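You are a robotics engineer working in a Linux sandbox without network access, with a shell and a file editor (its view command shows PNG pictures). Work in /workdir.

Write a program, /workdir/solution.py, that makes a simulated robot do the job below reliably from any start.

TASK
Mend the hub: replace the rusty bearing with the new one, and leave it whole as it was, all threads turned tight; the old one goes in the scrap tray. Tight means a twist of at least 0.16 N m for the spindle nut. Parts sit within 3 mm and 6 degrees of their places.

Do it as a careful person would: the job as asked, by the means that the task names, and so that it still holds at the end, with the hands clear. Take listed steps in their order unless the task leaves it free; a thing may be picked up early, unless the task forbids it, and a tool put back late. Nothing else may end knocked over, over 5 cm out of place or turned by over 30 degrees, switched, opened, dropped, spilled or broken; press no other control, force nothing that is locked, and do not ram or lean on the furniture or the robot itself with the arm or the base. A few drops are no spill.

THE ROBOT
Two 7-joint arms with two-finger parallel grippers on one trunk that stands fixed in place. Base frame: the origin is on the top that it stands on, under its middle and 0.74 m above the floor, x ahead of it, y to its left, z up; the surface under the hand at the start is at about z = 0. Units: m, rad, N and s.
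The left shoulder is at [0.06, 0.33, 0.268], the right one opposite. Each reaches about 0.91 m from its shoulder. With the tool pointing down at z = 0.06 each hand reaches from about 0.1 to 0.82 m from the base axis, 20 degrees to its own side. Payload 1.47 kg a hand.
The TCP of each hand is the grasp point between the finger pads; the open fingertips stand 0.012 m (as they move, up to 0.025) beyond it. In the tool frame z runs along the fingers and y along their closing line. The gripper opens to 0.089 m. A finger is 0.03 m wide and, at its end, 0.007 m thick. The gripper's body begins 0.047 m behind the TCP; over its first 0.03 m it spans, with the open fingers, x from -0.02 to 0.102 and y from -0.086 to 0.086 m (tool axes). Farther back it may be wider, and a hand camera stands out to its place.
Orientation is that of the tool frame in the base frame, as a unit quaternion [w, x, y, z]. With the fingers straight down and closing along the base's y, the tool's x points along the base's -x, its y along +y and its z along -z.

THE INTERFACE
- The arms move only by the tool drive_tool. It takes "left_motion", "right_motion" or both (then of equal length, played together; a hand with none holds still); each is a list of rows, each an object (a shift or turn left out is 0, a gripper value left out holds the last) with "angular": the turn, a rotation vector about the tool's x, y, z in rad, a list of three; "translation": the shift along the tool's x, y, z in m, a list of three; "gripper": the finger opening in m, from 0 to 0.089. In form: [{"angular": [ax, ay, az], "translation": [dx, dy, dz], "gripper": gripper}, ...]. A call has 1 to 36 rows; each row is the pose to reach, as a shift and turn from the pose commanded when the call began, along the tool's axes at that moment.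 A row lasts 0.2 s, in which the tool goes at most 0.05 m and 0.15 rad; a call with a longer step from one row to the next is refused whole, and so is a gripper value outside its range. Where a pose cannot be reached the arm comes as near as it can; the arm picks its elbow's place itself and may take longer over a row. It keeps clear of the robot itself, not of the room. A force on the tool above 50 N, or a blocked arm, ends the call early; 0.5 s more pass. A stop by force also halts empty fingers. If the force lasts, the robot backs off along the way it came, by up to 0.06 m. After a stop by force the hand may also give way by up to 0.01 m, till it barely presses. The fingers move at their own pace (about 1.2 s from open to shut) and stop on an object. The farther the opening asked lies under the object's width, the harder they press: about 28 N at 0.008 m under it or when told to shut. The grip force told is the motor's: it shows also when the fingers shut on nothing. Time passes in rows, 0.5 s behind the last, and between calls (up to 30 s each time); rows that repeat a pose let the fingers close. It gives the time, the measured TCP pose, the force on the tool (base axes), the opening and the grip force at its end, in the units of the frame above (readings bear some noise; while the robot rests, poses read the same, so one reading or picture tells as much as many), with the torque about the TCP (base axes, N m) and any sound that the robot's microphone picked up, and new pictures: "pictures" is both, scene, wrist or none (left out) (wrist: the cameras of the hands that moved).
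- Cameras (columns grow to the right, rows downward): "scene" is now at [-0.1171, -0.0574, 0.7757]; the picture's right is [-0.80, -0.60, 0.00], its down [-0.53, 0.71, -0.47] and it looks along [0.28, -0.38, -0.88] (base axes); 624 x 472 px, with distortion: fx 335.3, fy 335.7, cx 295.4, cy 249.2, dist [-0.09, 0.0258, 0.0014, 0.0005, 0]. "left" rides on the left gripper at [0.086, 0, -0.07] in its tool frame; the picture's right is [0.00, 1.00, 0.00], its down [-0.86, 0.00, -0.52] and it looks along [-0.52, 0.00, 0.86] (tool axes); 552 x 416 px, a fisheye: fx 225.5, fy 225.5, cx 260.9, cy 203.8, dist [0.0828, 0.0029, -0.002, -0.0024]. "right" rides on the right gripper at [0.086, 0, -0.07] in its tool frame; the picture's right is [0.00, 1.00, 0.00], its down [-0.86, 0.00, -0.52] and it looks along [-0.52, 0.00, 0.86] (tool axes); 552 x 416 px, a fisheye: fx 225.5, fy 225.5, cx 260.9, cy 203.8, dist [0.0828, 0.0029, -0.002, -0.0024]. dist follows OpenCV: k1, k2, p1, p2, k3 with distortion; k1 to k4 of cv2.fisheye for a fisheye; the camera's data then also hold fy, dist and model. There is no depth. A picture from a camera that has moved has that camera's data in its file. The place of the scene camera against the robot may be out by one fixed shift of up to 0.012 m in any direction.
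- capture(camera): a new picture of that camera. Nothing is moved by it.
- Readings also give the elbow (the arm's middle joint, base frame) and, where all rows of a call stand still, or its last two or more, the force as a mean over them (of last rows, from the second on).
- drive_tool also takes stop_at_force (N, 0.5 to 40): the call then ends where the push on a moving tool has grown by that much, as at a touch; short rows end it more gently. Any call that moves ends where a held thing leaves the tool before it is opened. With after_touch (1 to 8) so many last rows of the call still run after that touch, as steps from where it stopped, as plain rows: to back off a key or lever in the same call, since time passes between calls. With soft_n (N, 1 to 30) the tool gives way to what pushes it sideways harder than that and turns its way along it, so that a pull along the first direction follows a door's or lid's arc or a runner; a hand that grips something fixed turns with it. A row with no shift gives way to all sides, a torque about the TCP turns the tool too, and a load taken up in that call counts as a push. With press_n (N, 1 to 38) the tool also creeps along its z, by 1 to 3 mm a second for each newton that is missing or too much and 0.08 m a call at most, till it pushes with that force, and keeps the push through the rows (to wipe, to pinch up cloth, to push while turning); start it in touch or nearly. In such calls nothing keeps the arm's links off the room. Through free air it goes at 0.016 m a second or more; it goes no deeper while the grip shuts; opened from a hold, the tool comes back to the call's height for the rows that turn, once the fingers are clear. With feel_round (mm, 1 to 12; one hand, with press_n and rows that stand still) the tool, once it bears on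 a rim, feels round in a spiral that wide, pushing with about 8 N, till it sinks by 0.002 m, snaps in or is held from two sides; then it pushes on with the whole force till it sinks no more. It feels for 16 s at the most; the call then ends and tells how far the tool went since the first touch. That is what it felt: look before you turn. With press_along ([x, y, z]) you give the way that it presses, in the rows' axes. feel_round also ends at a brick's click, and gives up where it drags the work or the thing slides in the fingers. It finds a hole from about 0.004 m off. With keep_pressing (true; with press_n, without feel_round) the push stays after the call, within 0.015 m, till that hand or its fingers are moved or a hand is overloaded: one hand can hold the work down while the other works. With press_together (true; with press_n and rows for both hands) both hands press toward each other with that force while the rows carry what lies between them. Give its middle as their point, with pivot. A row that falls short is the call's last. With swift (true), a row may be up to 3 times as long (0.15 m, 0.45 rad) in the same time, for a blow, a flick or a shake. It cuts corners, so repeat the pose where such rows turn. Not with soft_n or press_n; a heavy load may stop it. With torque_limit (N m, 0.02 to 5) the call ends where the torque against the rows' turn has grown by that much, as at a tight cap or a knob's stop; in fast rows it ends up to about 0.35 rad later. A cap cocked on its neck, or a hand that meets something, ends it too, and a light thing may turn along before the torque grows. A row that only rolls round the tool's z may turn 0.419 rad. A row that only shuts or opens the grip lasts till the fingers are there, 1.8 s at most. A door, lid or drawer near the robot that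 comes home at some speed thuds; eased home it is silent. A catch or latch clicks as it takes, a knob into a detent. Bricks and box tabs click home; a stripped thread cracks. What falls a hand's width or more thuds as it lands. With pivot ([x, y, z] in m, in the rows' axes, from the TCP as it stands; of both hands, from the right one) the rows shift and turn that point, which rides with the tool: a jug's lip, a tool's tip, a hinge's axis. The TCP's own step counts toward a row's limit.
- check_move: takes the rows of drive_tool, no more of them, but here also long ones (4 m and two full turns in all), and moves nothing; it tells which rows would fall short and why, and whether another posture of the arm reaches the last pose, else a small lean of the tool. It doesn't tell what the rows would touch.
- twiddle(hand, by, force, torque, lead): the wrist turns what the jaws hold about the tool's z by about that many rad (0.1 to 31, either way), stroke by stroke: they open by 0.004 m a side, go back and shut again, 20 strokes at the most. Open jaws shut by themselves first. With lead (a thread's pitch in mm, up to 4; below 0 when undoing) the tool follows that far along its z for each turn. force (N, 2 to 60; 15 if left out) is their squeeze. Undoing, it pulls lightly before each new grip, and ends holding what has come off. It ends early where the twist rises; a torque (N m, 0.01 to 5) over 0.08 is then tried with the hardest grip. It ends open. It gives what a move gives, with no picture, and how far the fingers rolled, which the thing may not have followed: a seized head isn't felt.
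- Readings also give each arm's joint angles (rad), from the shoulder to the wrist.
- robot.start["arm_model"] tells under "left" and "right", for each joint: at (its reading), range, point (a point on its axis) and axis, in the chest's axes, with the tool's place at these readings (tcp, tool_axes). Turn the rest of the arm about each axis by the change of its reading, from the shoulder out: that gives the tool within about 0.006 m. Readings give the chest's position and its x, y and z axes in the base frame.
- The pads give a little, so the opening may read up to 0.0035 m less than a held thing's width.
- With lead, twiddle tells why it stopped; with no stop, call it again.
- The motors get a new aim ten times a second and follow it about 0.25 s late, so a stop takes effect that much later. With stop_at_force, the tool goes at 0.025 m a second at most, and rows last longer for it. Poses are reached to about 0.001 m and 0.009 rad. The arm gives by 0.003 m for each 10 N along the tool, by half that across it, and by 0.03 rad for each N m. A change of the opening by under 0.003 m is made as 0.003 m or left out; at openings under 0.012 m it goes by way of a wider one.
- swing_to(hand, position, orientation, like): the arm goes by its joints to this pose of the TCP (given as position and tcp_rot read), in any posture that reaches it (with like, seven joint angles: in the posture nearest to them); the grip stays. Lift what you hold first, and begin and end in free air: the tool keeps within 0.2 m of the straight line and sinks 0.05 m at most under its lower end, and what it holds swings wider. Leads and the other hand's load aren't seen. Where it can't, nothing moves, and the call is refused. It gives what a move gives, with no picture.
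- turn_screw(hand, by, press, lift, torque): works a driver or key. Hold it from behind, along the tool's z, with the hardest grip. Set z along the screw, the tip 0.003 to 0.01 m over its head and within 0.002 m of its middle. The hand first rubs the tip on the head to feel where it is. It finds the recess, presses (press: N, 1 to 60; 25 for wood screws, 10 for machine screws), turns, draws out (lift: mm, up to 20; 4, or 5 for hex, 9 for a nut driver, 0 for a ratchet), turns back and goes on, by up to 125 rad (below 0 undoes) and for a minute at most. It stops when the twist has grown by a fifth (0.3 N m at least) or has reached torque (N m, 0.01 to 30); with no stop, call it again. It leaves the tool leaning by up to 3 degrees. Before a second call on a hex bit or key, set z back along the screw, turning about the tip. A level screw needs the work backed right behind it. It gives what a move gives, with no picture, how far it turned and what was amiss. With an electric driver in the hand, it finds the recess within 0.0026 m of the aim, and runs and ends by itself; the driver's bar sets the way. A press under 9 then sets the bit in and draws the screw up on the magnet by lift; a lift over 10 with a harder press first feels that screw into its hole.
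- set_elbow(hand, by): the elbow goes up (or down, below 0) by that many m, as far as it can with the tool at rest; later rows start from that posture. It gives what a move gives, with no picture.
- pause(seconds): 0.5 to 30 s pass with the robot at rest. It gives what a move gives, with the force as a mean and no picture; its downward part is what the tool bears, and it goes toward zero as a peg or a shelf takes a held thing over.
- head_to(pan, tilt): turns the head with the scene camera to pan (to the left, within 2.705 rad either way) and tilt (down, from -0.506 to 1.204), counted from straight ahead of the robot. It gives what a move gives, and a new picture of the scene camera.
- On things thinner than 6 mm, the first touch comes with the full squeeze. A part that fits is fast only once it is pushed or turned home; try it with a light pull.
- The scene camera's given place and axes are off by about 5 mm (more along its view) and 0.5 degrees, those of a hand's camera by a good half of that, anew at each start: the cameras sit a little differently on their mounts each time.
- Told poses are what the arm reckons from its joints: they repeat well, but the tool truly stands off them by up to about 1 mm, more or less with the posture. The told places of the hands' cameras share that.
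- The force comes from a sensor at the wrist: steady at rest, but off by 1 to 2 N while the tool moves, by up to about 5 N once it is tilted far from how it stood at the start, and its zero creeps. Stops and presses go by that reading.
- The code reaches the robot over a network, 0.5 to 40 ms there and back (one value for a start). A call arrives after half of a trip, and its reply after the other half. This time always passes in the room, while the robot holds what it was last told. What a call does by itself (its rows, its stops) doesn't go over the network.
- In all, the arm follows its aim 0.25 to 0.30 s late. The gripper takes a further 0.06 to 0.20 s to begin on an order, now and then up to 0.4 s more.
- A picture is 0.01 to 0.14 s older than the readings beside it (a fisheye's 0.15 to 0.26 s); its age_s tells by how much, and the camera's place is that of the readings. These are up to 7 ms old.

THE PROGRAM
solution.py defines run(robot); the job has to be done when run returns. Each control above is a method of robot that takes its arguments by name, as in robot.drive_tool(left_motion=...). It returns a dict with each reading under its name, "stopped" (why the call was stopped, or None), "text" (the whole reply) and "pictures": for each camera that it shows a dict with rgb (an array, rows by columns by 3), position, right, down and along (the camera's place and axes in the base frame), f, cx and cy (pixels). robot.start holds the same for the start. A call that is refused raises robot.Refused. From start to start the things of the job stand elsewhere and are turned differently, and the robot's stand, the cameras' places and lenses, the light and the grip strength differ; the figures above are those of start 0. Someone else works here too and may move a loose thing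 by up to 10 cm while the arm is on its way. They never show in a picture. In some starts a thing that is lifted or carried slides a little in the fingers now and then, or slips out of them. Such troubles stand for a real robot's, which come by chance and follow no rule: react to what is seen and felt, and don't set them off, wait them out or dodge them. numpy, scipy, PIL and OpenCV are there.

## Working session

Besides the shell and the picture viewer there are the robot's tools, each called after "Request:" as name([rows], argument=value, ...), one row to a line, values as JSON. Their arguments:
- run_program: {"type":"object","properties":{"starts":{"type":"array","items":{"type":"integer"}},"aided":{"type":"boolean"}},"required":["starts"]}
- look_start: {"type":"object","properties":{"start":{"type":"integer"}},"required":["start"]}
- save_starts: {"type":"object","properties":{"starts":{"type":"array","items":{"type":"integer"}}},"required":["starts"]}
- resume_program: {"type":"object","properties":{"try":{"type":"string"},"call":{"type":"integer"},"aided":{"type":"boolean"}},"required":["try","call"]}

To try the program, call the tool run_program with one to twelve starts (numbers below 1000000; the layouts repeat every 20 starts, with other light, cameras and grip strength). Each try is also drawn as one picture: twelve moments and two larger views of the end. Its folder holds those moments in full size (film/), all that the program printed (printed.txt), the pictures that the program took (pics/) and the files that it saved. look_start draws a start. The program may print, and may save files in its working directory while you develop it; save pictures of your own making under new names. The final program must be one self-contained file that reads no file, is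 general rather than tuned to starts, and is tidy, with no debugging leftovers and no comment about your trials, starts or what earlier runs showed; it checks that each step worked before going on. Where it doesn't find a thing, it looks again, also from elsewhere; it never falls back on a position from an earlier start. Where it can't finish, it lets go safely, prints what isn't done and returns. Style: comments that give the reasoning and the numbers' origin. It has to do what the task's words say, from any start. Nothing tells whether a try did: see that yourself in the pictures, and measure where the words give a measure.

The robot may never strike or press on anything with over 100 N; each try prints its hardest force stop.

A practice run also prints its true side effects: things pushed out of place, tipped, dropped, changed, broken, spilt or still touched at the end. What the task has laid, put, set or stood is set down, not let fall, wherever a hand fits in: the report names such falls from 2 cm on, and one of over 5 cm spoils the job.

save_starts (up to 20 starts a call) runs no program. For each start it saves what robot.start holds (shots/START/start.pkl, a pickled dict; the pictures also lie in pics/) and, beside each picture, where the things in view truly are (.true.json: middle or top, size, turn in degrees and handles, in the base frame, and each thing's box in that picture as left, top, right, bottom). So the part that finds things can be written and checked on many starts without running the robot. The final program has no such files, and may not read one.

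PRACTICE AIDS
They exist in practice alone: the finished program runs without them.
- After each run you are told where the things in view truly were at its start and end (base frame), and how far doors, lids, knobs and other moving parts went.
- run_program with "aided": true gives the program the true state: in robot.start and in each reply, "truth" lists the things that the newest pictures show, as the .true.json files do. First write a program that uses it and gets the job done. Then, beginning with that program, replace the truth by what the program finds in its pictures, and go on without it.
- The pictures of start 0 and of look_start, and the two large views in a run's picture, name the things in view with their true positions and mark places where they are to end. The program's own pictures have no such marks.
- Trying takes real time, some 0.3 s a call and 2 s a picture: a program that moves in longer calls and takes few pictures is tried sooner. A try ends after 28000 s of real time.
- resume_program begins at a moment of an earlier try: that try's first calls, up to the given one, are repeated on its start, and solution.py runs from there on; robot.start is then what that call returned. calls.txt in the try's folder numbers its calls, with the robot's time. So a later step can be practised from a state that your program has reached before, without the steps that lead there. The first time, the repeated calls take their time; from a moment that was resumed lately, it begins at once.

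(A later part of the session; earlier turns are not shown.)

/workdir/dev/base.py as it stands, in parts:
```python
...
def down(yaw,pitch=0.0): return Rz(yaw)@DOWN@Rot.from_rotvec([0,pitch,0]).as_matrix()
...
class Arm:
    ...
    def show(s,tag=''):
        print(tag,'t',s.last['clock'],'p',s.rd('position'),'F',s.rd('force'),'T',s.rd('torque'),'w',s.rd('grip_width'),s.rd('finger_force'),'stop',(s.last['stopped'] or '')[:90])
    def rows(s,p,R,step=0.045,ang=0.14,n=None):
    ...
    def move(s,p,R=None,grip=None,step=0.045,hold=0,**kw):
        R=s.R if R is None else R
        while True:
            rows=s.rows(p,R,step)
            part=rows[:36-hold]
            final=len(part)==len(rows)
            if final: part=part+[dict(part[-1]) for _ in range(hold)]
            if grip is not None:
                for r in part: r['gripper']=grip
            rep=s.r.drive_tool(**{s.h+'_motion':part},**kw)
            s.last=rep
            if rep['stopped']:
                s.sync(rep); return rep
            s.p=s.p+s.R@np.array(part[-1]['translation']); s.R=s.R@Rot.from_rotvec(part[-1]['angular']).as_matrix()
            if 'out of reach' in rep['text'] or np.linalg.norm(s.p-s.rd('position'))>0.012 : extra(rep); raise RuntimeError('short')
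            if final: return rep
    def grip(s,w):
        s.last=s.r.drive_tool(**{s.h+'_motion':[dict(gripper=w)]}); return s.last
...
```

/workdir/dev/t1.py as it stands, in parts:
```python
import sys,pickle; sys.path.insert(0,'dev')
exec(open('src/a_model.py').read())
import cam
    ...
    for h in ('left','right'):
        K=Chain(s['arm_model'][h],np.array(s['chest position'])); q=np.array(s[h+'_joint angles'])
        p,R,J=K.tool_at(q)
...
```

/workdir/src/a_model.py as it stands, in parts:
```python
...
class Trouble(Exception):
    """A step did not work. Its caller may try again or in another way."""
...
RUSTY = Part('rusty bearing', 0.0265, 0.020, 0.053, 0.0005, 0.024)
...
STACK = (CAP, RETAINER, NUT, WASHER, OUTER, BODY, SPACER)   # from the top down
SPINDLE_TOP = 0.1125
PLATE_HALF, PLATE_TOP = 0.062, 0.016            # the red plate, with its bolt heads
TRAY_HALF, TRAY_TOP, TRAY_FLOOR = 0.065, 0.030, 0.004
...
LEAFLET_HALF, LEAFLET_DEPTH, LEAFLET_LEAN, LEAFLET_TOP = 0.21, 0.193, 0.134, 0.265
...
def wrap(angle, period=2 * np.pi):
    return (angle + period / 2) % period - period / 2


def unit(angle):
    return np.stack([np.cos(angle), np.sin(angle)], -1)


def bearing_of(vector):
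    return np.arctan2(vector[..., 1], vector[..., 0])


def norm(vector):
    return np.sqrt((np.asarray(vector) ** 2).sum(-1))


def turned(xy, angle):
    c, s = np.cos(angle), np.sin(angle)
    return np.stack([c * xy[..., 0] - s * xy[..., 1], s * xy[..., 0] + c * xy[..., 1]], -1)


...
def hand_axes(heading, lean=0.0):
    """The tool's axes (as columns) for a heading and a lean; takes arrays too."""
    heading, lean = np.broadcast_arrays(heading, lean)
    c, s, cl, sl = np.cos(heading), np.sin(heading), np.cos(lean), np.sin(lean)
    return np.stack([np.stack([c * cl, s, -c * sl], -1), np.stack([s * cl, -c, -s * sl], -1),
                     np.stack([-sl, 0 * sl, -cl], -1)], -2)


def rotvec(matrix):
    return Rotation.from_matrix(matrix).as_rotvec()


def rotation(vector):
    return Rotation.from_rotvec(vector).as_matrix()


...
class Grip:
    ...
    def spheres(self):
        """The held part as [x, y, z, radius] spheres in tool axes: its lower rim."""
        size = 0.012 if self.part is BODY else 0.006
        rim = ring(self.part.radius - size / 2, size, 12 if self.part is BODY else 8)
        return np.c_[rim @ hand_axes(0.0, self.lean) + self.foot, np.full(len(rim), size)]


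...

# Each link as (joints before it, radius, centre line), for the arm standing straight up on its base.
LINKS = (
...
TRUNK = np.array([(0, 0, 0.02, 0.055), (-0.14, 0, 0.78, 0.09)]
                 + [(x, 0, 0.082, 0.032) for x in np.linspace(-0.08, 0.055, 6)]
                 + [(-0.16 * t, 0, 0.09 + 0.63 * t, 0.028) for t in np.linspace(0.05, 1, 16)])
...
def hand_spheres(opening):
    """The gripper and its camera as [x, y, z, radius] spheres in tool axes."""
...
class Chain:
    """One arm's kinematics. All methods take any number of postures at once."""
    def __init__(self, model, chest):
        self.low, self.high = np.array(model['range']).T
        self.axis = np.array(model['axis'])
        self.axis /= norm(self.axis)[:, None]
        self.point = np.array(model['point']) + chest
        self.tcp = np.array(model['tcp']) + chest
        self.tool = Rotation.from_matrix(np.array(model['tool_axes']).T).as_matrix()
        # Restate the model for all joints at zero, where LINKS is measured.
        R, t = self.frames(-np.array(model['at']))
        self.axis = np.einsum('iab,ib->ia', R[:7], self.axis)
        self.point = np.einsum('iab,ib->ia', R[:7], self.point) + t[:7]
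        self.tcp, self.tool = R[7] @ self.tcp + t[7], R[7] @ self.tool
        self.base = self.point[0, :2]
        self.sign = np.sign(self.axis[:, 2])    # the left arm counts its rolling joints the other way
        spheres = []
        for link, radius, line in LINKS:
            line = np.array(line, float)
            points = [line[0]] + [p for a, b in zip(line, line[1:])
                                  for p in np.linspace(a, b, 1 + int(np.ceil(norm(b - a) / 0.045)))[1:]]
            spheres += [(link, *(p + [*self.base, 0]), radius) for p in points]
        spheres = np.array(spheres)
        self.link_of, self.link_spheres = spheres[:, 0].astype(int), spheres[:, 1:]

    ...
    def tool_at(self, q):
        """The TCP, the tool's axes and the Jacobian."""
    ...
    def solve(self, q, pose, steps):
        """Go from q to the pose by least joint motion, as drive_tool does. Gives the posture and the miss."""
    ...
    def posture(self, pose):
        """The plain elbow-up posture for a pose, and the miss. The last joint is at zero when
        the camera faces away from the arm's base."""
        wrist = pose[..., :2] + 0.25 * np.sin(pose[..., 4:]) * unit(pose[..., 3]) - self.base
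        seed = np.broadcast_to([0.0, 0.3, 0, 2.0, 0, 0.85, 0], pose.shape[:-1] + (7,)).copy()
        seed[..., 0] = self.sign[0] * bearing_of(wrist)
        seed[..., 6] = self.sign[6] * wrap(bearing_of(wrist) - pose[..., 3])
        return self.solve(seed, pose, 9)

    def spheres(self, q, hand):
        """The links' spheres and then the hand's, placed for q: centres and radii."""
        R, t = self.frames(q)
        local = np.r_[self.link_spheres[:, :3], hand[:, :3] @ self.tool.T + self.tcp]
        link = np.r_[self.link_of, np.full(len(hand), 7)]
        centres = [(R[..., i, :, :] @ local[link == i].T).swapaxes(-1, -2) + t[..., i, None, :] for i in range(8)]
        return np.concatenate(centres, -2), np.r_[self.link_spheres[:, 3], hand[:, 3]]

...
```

View /workdir/pics/m.png

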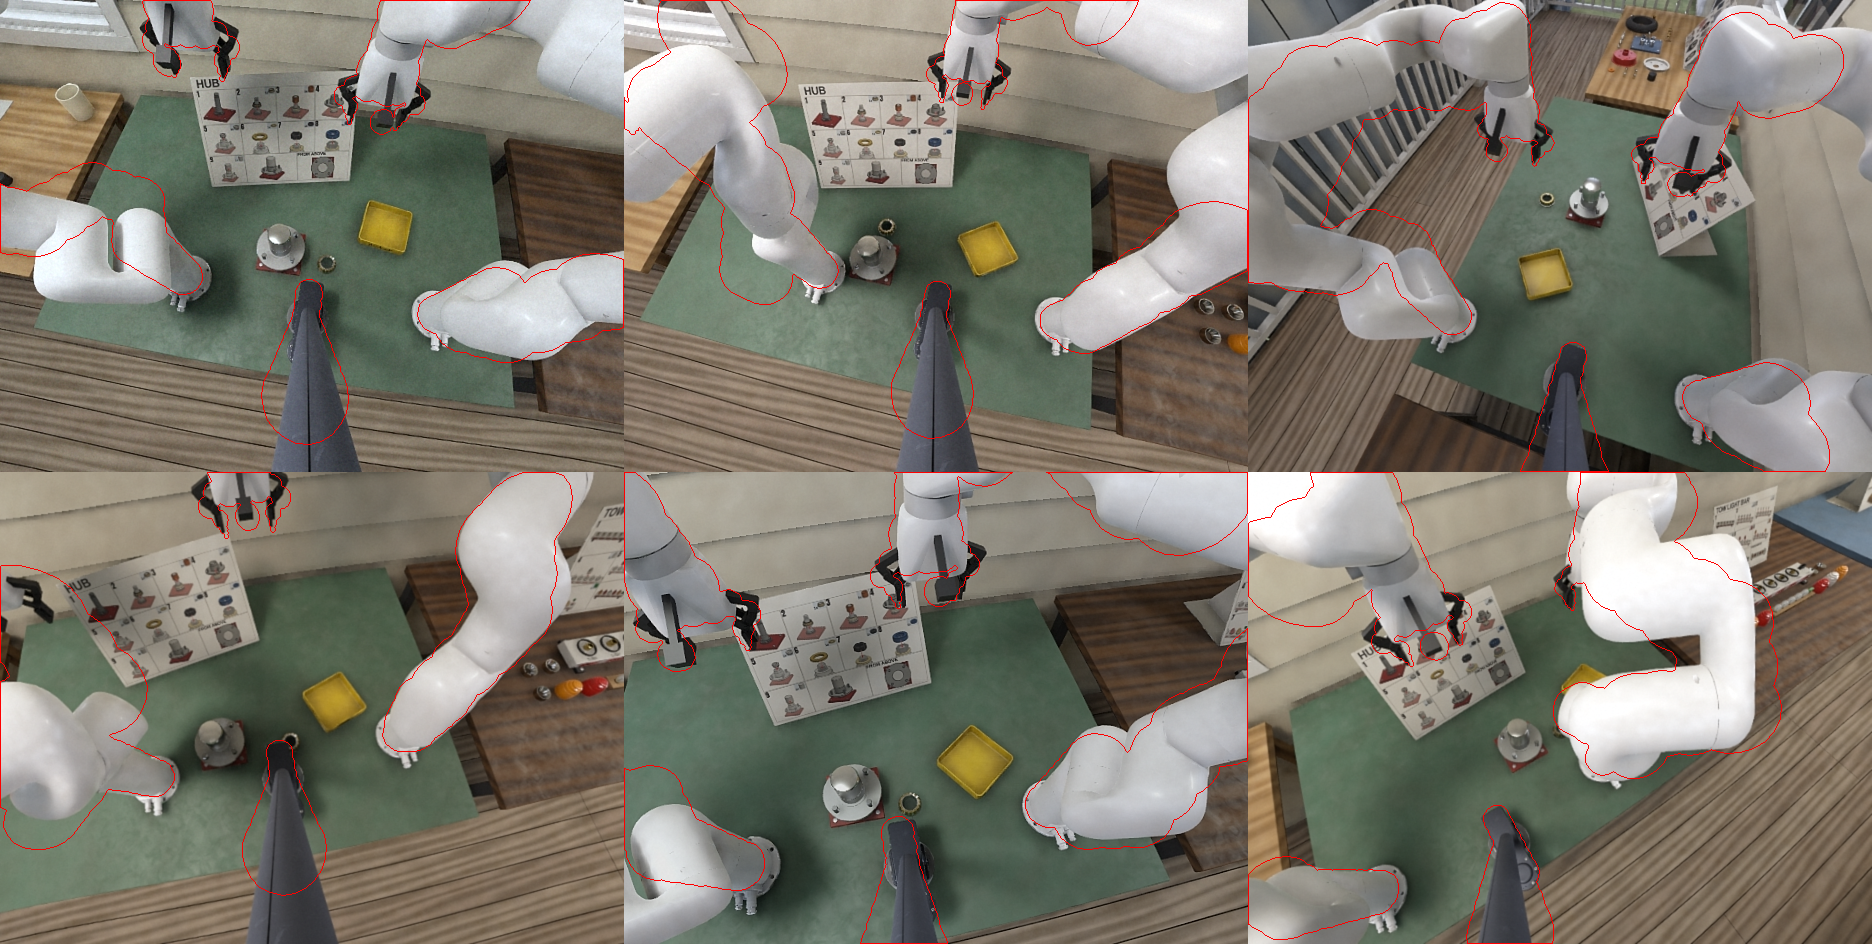

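```bash
cd /workdir; python3 - <<'EOF'
s=open('src/a_model.py').read()
s=s.replace("""        self.sign = np.sign(self.axis[:, 2])    # the left arm counts its rolling joints the other way
""","""        self.side = np.sign(self.axis[0, 2])    # -1 for the left arm, the right one's mirror image
""")
s=s.replace("            line = np.array(line, float)\n","            line = np.array(line) * [1, self.side, 1]\n")
s=s.replace("self.sign[0] *","self.side *").replace("self.sign[6] *","self.side *")
s=s.replace("# Each link as (joints before it, radius, centre line), for the arm standing straight up on its base.","# Each link as (joints before it, radius, centre line), for the right arm standing straight up.")
open('src/a_model.py','w').write(s)
EOF
cat > src/b_motion.py <<'EOF'


# ---------------------------------------------------------------------------------------------
# What is known of the bench
# ---------------------------------------------------------------------------------------------

# Gaps that the arms keep: about twice the error of what is known of each obstacle.
GAP_PART, GAP_LEAFLET, GAP_ROBOT = 0.004, 0.014, 0.010
GAP_JOINT = 0.2     # nearer to a joint's limit the arm swings its elbow about
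AMPLE = 0.02        # more room than this beyond those gaps makes a move no better


def beyond(first, second):
    """Distance from a solid, given the signed distances from two square sets of its faces."""
    return np.hypot(np.maximum(first, 0), np.maximum(second, 0)) + np.minimum(np.maximum(first, second), 0)


def sphere_gap(centres, radii, others):
    """The least gap between each posture's spheres and some fixed spheres."""
    square = (centres ** 2).sum(-1)[..., None] - 2 * centres @ others[:, :3].T + (others[:, :3] ** 2).sum(-1)
    return ((np.sqrt(np.maximum(square, 0)) - others[:, 3]).min(-1) - radii).min(-1)


class Bench:
    def __init__(self):
        self.normals = self.edges = None    # the bench top is where normals @ xy < edges
        self.fence = None                   # how far the arms may go along each normal
        self.hub = None                     # xy of the spindle
        self.tray = self.leaflet = None     # x, y and turn; the leaflet's is of its front edge
        self.fitted = [RUSTY, *reversed(STACK)]
        self.loose = {}                     # part: xy

    def posts(self, skip):
        """The round things as upright cylinders [x, y, radius, top]."""
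        posts = [(*xy, p.radius, p.height + TRAY_FLOOR) for p, xy in self.loose.items() if p not in skip]
        if self.hub is not None and 'hub' not in skip:
            posts += [(*self.hub, PLATE_HALF * 2 ** 0.5, PLATE_TOP), (*self.hub, 0.016, SPINDLE_TOP)]
            posts += [(*self.hub, p.radius, p.seat + p.height) for p in self.fitted]
        return posts

    def tray_gap(self, points):
        out = np.abs(turned(points[..., :2] - self.tray[:2], -self.tray[2])).max(-1)
        return beyond(np.abs(out - (TRAY_HALF - 0.0035)) - 0.0035, points[..., 2] - TRAY_TOP)

    def leaflet_gap(self, points):
        back, along = np.moveaxis(turned(points[..., :2] - self.leaflet[:2], -self.leaflet[2]), -1, 0)
        z, prop = points[..., 2], LEAFLET_DEPTH - LEAFLET_LEAN
        sheet = (z * LEAFLET_LEAN - back * LEAFLET_TOP) / np.hypot(LEAFLET_LEAN, LEAFLET_TOP)
        rear = (z * prop + (back - LEAFLET_DEPTH) * LEAFLET_TOP) / np.hypot(prop, LEAFLET_TOP)
        return beyond(np.abs(along) - LEAFLET_HALF, np.maximum(np.maximum(sheet, rear), z - LEAFLET_TOP))

    def room(self, centres, radii, base, skip=()):
        """How much room spheres of the arm at base have beyond the gaps to be kept."""
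        xy, z = centres[..., :2], centres[..., 2]
        gap = (self.fence - xy @ self.normals.T).min(-1)
        for x, y, radius, top in self.posts(skip):
            gap = np.minimum(gap, beyond(norm(xy - (x, y)) - radius, z - top) - GAP_PART)
        if self.tray is not None:
            gap = np.minimum(gap, self.tray_gap(centres) - GAP_PART)
        if self.leaflet is not None:
            gap = np.minimum(gap, self.leaflet_gap(centres) - GAP_LEAFLET)
        else:   # till it is found, it may be anywhere but right at the arm's foot
            gap = np.minimum(gap, beyond(0.19 - norm(xy - base), z - LEAFLET_TOP) - GAP_PART)
        # The bench itself is only a limit: fingers do touch it.
        gap = np.where(z - radii < -0.004, -1.0, gap - radii)
        return gap.min(-1)


# ---------------------------------------------------------------------------------------------
# Moving an arm
# ---------------------------------------------------------------------------------------------

ROW_SHIFT, ROW_TURN, CALL_ROWS = 0.04, 0.14, 36     # a little under drive_tool's limits
HEADINGS = np.arange(24) * np.pi / 12


class Dropped(Trouble):
    """The held part has left the hand."""


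class Arm:
    def __init__(self, robot, name, bench):
        self.robot, self.name, self.bench = robot, name, bench
        self.chain = Chain(robot.start['arm_model'][name], np.array(robot.start['chest position']))
        self.other = None       # the other arm
        self.grip = None        # what the hand holds
        self.read(robot.start)
        self.aim = self.tcp, self.axes      # the commanded pose, which rows count from

    # ----- readings -----

    def read(self, reply):
        def value(key):
            return np.array(reply[f'{self.name}_{key}'])
        self.tcp, self.q = value('position'), value('joint angles')
        self.axes = Rotation.from_quat(np.roll(value('tcp_rot'), -1)).as_matrix()
        self.force, self.torque, self.width = value('force'), value('torque'), float(value('grip_width'))
        self.heard = ' '.join(line for line in reply['text'].splitlines() if line.startswith('heard'))

    @property
    def pose(self):
        return np.array([*self.tcp, bearing_of(self.axes[:, 1]) + np.pi / 2, np.arcsin(-self.axes[2, 0])])

    def body(self, q=None):
        """The whole arm as [x, y, z, radius] spheres."""
        centres, radii = self.chain.spheres(self.q if q is None else q, hand_spheres(self.width))
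        return np.c_[centres, radii]

    # ----- planning -----

    def room(self, q, opening=None, grip=None, skip=(), other_q=None):
        """The room that postures leave, up to AMPLE. Below zero they must not be taken."""
        hand = hand_spheres(self.width if opening is None else opening)
        centres, radii = self.chain.spheres(q, hand if grip is None else np.r_[hand, grip.spheres()])
        link = np.r_[self.chain.link_of, np.full(len(radii) - len(self.chain.link_of), 7)]
        moving, inner, outer = link >= 2, link <= 2, link >= 5
        room = self.bench.room(centres[..., moving, :], radii[moving], self.chain.base, skip)
        robot = sphere_gap(centres[..., moving, :], radii[moving], np.r_[TRUNK, self.other.body(other_q)])
        own = norm(centres[..., outer, None, :] - centres[..., None, inner, :]) - radii[outer, None] - radii[inner]
        joints = np.minimum(q - self.chain.low, self.chain.high - q).min(-1) - GAP_JOINT
        return np.minimum.reduce([room, robot - GAP_ROBOT, own.min((-1, -2)) - GAP_ROBOT, joints * 0.06,
                                  np.full_like(room, AMPLE)])

    def rate(self, poses, rise, **how):
        """The room for the hand at each pose and straight above it up to rise, in the plain posture."""
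        column = poses[..., None, :] + np.linspace(0, rise, 2 + int(rise / 0.06))[:, None] * [0, 0, 1, 0, 0]
        q, miss = self.chain.posture(column)
        return np.where(miss < 0.0005, self.room(q, **how), -1.0).min(-1)

    def best(self, poses, rise, count=3, **how):
        """The roomiest few of some poses; of equal ones those that turn the hand least."""
        room = self.rate(poses, rise, **how)
        order = np.argsort(0.001 * np.abs(wrap(poses[:, 3] - self.pose[3])) - room)[:count]
        if room[order[0]] < 0:
            raise Trouble(f'the {self.name} hand has no room at {poses[0, :2].round(3)}')
        return poses[order[room[order] >= max(0, room[order[0]] - 0.006)]]

    def routes(self, goals, height):
        """Ways to each goal: up to a height, across (straight or in a bow) and down."""
        start, goals = self.pose, goals.copy()
        # Turn the way that keeps the last joint from its limit.
        swept = wrap(bearing_of(goals[:, :2] - self.chain.base) - bearing_of(start[:2] - self.chain.base))
        rolled = self.chain.side * (self.q[6] - self.chain.posture(goals)[0][:, 6])
        goals[:, 3] += 2 * np.pi * np.round((start[3] + swept + rolled - goals[:, 3]) / (2 * np.pi))
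        far = np.abs(goals - start).max(0)
        along = np.linspace(0, 1, 3 + int(max(np.hypot(*far[:2]) / 0.018, far[3:].max() / 0.12)))[:, None]
        routes, index = [], []
        for bow in (0, 0.2, -0.2, 0.45, -0.45) if np.hypot(*far[:2]) > 0.08 else (0,):
            for i, goal in enumerate(goals):
                across = start + along * (goal - start)
                across[:, :2] += bow * np.sin(np.pi * along) * turned(goal[:2] - start[:2], np.pi / 2)
                across[:, 2] = max(height, goal[2])
                routes.append(np.r_[np.linspace(start, across[0], 5)[:-1], across, np.linspace(across[-1], goal, 5)[1:]])
                index.append(i)
        return np.array(routes), np.array(index)

    def follow(self, routes):
        """The postures that the arm will take along routes from where it is, and whether it can follow."""
        q, postures, follows = np.tile(self.q, (len(routes), 1)), [], True
        for step in routes.swapaxes(0, 1):
            before, (q, miss) = q, self.chain.solve(q, step, 3)
            follows &= (miss < 0.001) & (np.abs(q - before).max(-1) < 0.6)
            postures.append(q)
        return np.stack(postures, 1), follows

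    def plan(self, goals, then, opening, skip):
        """The lowest roomy route to one of the goals after which the hand can go on by the steps 'then'."""
        wide = self.width if self.grip or opening is None else max(self.width, opening)
        best = (min(0.0, float(self.room(self.q, wide, self.grip))) - 0.002, None, None)
        low = goals[:, 2].min()
        for height in [low] + [z for z in (0.10, 0.14, 0.19, 0.25, 0.33, 0.42) if z > low + 0.015]:
            routes, index = self.routes(goals, height)
            steps = routes.shape[1]
            q, follows = self.follow(np.concatenate([routes, routes[:, -1:] + then], 1))
            room = np.minimum(self.room(q[:, 2:steps], wide, self.grip).min(1),
                              self.room(q[:, steps:], opening, self.grip, skip).min(1))
            score = np.where(follows, room, -1) - 1e-4 * np.arange(len(routes))
            i = score.argmax()
            if score[i] > best[0] + (0 if best[1] is None else 0.003):
                best = score[i], routes[i], index[i]
            if best[0] > 0.5 * AMPLE:
                break
        return best[1:]

    # ----- driving -----

    def drive(self, poses, **options):
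        """Play one row for each (tcp, axes) or (tcp, axes, opening). True if a touch or a twist ended it."""
        for first in range(0, len(poses), CALL_ROWS):
            chunk, (origin, frame) = poses[first:first + CALL_ROWS], self.aim
            rows = [dict(translation=((pose[0] - origin) @ frame).tolist(), angular=rotvec(frame.T @ pose[1]).tolist(),
                         **({'gripper': float(pose[2])} if len(pose) > 2 else {})) for pose in chunk]
            reply = self.robot.drive_tool(**{f'{self.name}_motion': rows}, **options)
            self.read(reply)
            stopped, short = reply['stopped'] or '', 'out of reach' in reply['text']
            self.aim = (self.tcp, self.axes) if stopped or short else chunk[-1][:2]
            if self.grip and ('left the tool' in stopped or self.width < self.grip.part.width - 0.007):
                part, self.grip = self.grip.part, None
                raise Dropped(f'the {part.name} slipped from the fingers')
            if short:
                raise Trouble(f'the {self.name} arm fell short of its aim')
            if 'asked' in stopped:
                return True
            if stopped and 'left the tool' not in stopped:
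                raise Trouble(f'the {self.name} arm was {stopped}')
        return False

    def line(self, pose, step=ROW_SHIFT, turn=ROW_TURN, hold=0, **options):
        """Go straight to a pose."""
        (origin, frame), goal = self.aim, hand_axes(pose[3], pose[4])
        vector = rotvec(frame.T @ goal)
        count = max(1, int(np.ceil(max(norm(pose[:3] - origin) / step, norm(vector) / turn))))
        poses = [(origin + (pose[:3] - origin) * k / count, frame @ rotation(vector * k / count)) for k in range(1, count + 1)]
        return self.drive(poses + poses[-1:] * hold, **options)

    def jaws(self, opening):
        self.drive([(*self.aim, opening)])

    def settle(self, pose):
        """Go to a pose in free air, and take out what the readings show to be left of the way."""
        self.line(pose, hold=1)
        for _ in range(2):
            goal = pose[:3], hand_axes(pose[3], pose[4])
            shift, turn = goal[0] - self.tcp, goal[1] @ self.axes.T
            if norm(shift[:2]) < 0.0005 and abs(shift[2]) < 0.001 and norm(rotvec(turn)) < 0.005:
                break
            self.drive([(self.aim[0] + shift, turn @ self.aim[1])] * 2)
            self.aim = goal

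    def travel(self, goals, depth=0.0, opening=None, skip=(), then=None):
        """Go clear of everything to one of the goals, from which the hand must be able to sink by depth
        with that opening (or to go on by the steps 'then'). Gives the goal that it went to."""
        if then is None:
            then = np.linspace(0, depth, 2 + int(depth / 0.03))[:, None] * [0, 0, -1, 0, 0]
        if not self.grip and np.abs(self.q - self.chain.posture(self.pose)[0]).max() > 0.45:
            self.straighten(goals[0])
        route, index = self.plan(goals, then, opening, skip)
        if route is None:
            self.straighten(goals[0], lift=True)
            route, index = self.plan(goals, then, opening, skip)
        if route is None:
            raise Trouble(f'the {self.name} hand finds no clear way to {goals[0, :3].round(3)}')
        # Equal rows along each leg, and one more at its end so that the corner is not cut.
        poses, pace = [], 0.7 if self.grip else 1.0
        for leg in route[:5], route[4:-4], route[-5:]:
            steps = np.diff(leg, axis=0)
            time = np.r_[0, np.cumsum(np.maximum(norm(steps[:, :3]) / ROW_SHIFT, norm(steps[:, 3:]) / ROW_TURN))] / pace
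            if time[-1] > 0.05:
                at = np.r_[np.linspace(0, time[-1], 1 + int(np.ceil(time[-1])))[1:], time[-1]]
                poses += list(np.stack([np.interp(at, time, column) for column in leg.T], -1))
        jaws = () if opening is None or self.grip else (opening,)
        self.drive([(p[:3], hand_axes(p[3], p[4]), *jaws) for p in poses or route[-1:]])
        return goals[index]

    def swing_room(self, goals):
        """The room on the way by the joints to each of some postures."""
        return self.room(np.linspace(self.q, goals, 25, axis=1)[:, 1:], grip=self.grip).min(1)

    def swing(self, goal):
        """Go by the joints, in pieces short enough for the tool to stay near a straight line."""
        pieces = 1 + int(abs(goal[0] + goal[2] - self.q[0] - self.q[2]) / 1.5)
        for q in np.linspace(self.q, goal, pieces + 1)[1:]:
            tcp, axes, _ = self.chain.tool_at(q)
            quaternion = np.roll(Rotation.from_matrix(axes).as_quat(), 1)
            try:
                reply = self.robot.swing_to(hand=self.name, position=tcp.tolist(), orientation=quaternion.tolist(),
                                            like=q.tolist())
            except self.robot.Refused as refusal:
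                raise Trouble(f'the {self.name} arm cannot swing: {refusal}')
            self.read(reply)
            self.aim = (self.tcp, self.axes) if reply['stopped'] else (tcp, axes)
            if reply['stopped']:
                raise Trouble(f'the {self.name} arm was {reply["stopped"]}')

    def straighten(self, toward, lift=False):
        """Bring back the plain posture, which long work lets drift: where the hand is, else high up."""
        here = self.pose
        aim = bearing_of(toward[:2] - self.chain.base)
        high = [[*(self.chain.base + 0.38 * unit(aim + off)), 0.42, aim + off, 0] for off in (0, 0.5, -0.5, 1, -1)]
        raised = [here + [0, 0, up, 0, 0] for up in (0.0, 0.08, 0.16)]
        poses = np.array(high if lift or here[2] > 0.5 else raised + high)
        q, miss = self.chain.posture(poses)
        room = np.where(miss < 0.0005, self.swing_room(q), -1) - 1e-3 * np.arange(len(q))
        if room.max() > -0.002:
            self.swing(q[room.argmax()])

    def rest_postures(self, busy):
        """Folded postures with the hand high up, best first: clear of the places 'busy' (xy) and of the
        other arm's way to them. The upper arm stands upright, so joints 1 and 3 can turn the bulge of the
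        shoulder one way and the forearm another."""
        shoulder, forearm = (a.ravel() for a in np.meshgrid(*[np.linspace(-2.7, 2.7, 19)] * 2))
        q = np.tile([0.0, 0, 0, 0.95, 0, np.pi - 0.95, 0], (len(shoulder), 1))
        q[:, 0], q[:, 2] = shoulder, forearm - shoulder
        q = q[self.room(q) > 0.0]
        centres, radii = self.chain.spheres(q, hand_spheres(self.width))
        way = np.linspace(self.other.chain.base, busy, 6).reshape(-1, 2)
        gap = norm(centres[:, :, None, :2] - way).min(-1) - radii
        cost = np.exp(-gap / 0.07)[:, 6:].sum(1) + 0.01 * np.abs(q - self.q)[:, [0, 2]].sum(1)
        return q[np.argsort(cost)]

    def rest(self, busy):
        """Get out of the other arm's way."""
        if self.tcp[2] < 0.36:
            bearing = bearing_of(self.tcp[:2] - self.chain.base)
            self.travel(np.array([[*(self.chain.base + 0.38 * unit(bearing + off)), 0.42, bearing + off, 0]
                                  for off in (0, 0.4, -0.4)]))
        goals = self.rest_postures(busy)[:40]
        clear = self.swing_room(goals) > -0.002
        if not clear.any():
            raise Trouble(f'the {self.name} arm finds no place to rest')
        if np.abs(goals[clear.argmax()] - self.q).max() > 0.35:
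            self.swing(goals[clear.argmax()])

    # ----- working along the vertical -----

    def touch(self, pose, z, step=0.002, force=2.5):
        """Sink from a pose's place toward the height z. True if something was touched on the way."""
        return self.line(np.r_[pose[:2], z, pose[3:]], step=step, stop_at_force=force)

    def strain(self, pose, way, zero):
        """Push down (way 1) or pull up (way -1) along the vertical of a pose, by 4 N more at each step.
        Yields the force after each step. A loaded arm also sags sideways and tips, which would jam a
        close fit, so that much is asked for the other way."""
        give, z = self.chain.give(self.q), self.aim[0][2]
        while True:
            load = self.force[2] - zero
            ahead = load + 2.5 * way if abs(load) > 1.5 else 0.0
            z -= 4.0 * way * give[2]
            self.drive([(np.r_[pose[:2] - give[:2] * ahead, z],
                         rotation(-give[3:] * ahead) @ hand_axes(pose[3], pose[4]))] * 2)
            yield way * (self.force[2] - zero)

    def ease(self, pose):
        """Take the load off after strain(), staying at the height reached."""
        self.line(np.r_[pose[:2], self.tcp[2], pose[3:]], step=0.01)
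EOF
cat > dev/truthworld.py <<'EOF'
import json,glob,pickle
def true_things(i):
    th={}
    for f in glob.glob(f'/workdir/shots/{i}/pics/*.true.json'):
        for t in json.load(open(f))['things']:
            if 'centre' in t: th[t['name']]=t
    return th
EOF
python3 - <<'EOF'
import json,glob
t=json.load(open('/workdir/shots/11/pics/000_scene.true.json'))
for x in t['things']: print(x)
EOF
df -h /workdir | tail -1
```

```text
{'name': 'new bearing', 'centre': [0.218, 0.117, 0.01], 'size': [0.053, 0.053, 0.02], 'yaw': 59.0, 'tilt': 0, 'foot_top_z': [0.0, 0.02], 'box': [277, 234, 297, 254]}
{'name': 'alloy hub body', 'centre': [0.222, 0.245, 0.053], 'size': [0.128, 0.128, 0.066], 'yaw': -90.0, 'tilt': 0, 'foot_top_z': [0.02, 0.086], 'box': [215, 205, 265, 250]}
{'name': 'grease cap', 'centre': [0.222, 0.245, 0.102], 'size': [0.056, 0.056, 0.056], 'yaw': -90.0, 'tilt': 0, 'foot_top_z': [0.074, 0.13], 'box': [223, 200, 248, 231]}
{'name': 'scrap tray', 'top': [0.162, -0.056, 0.004], 'size': [0.116, 0.116], 'yaw': -94.0}
{'name': 'trailer hub leaflet', 'centre': [0.57, 0.35, 0.133], 'size': [0.42, 0.193, 0.265], 'yaw': -75.0, 'tilt': 0, 'foot_top_z': [0.0, 0.265], 'box': [146, 40, 313, 158]}
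/dev/vda        252G  1.6G   80G   2% /
```

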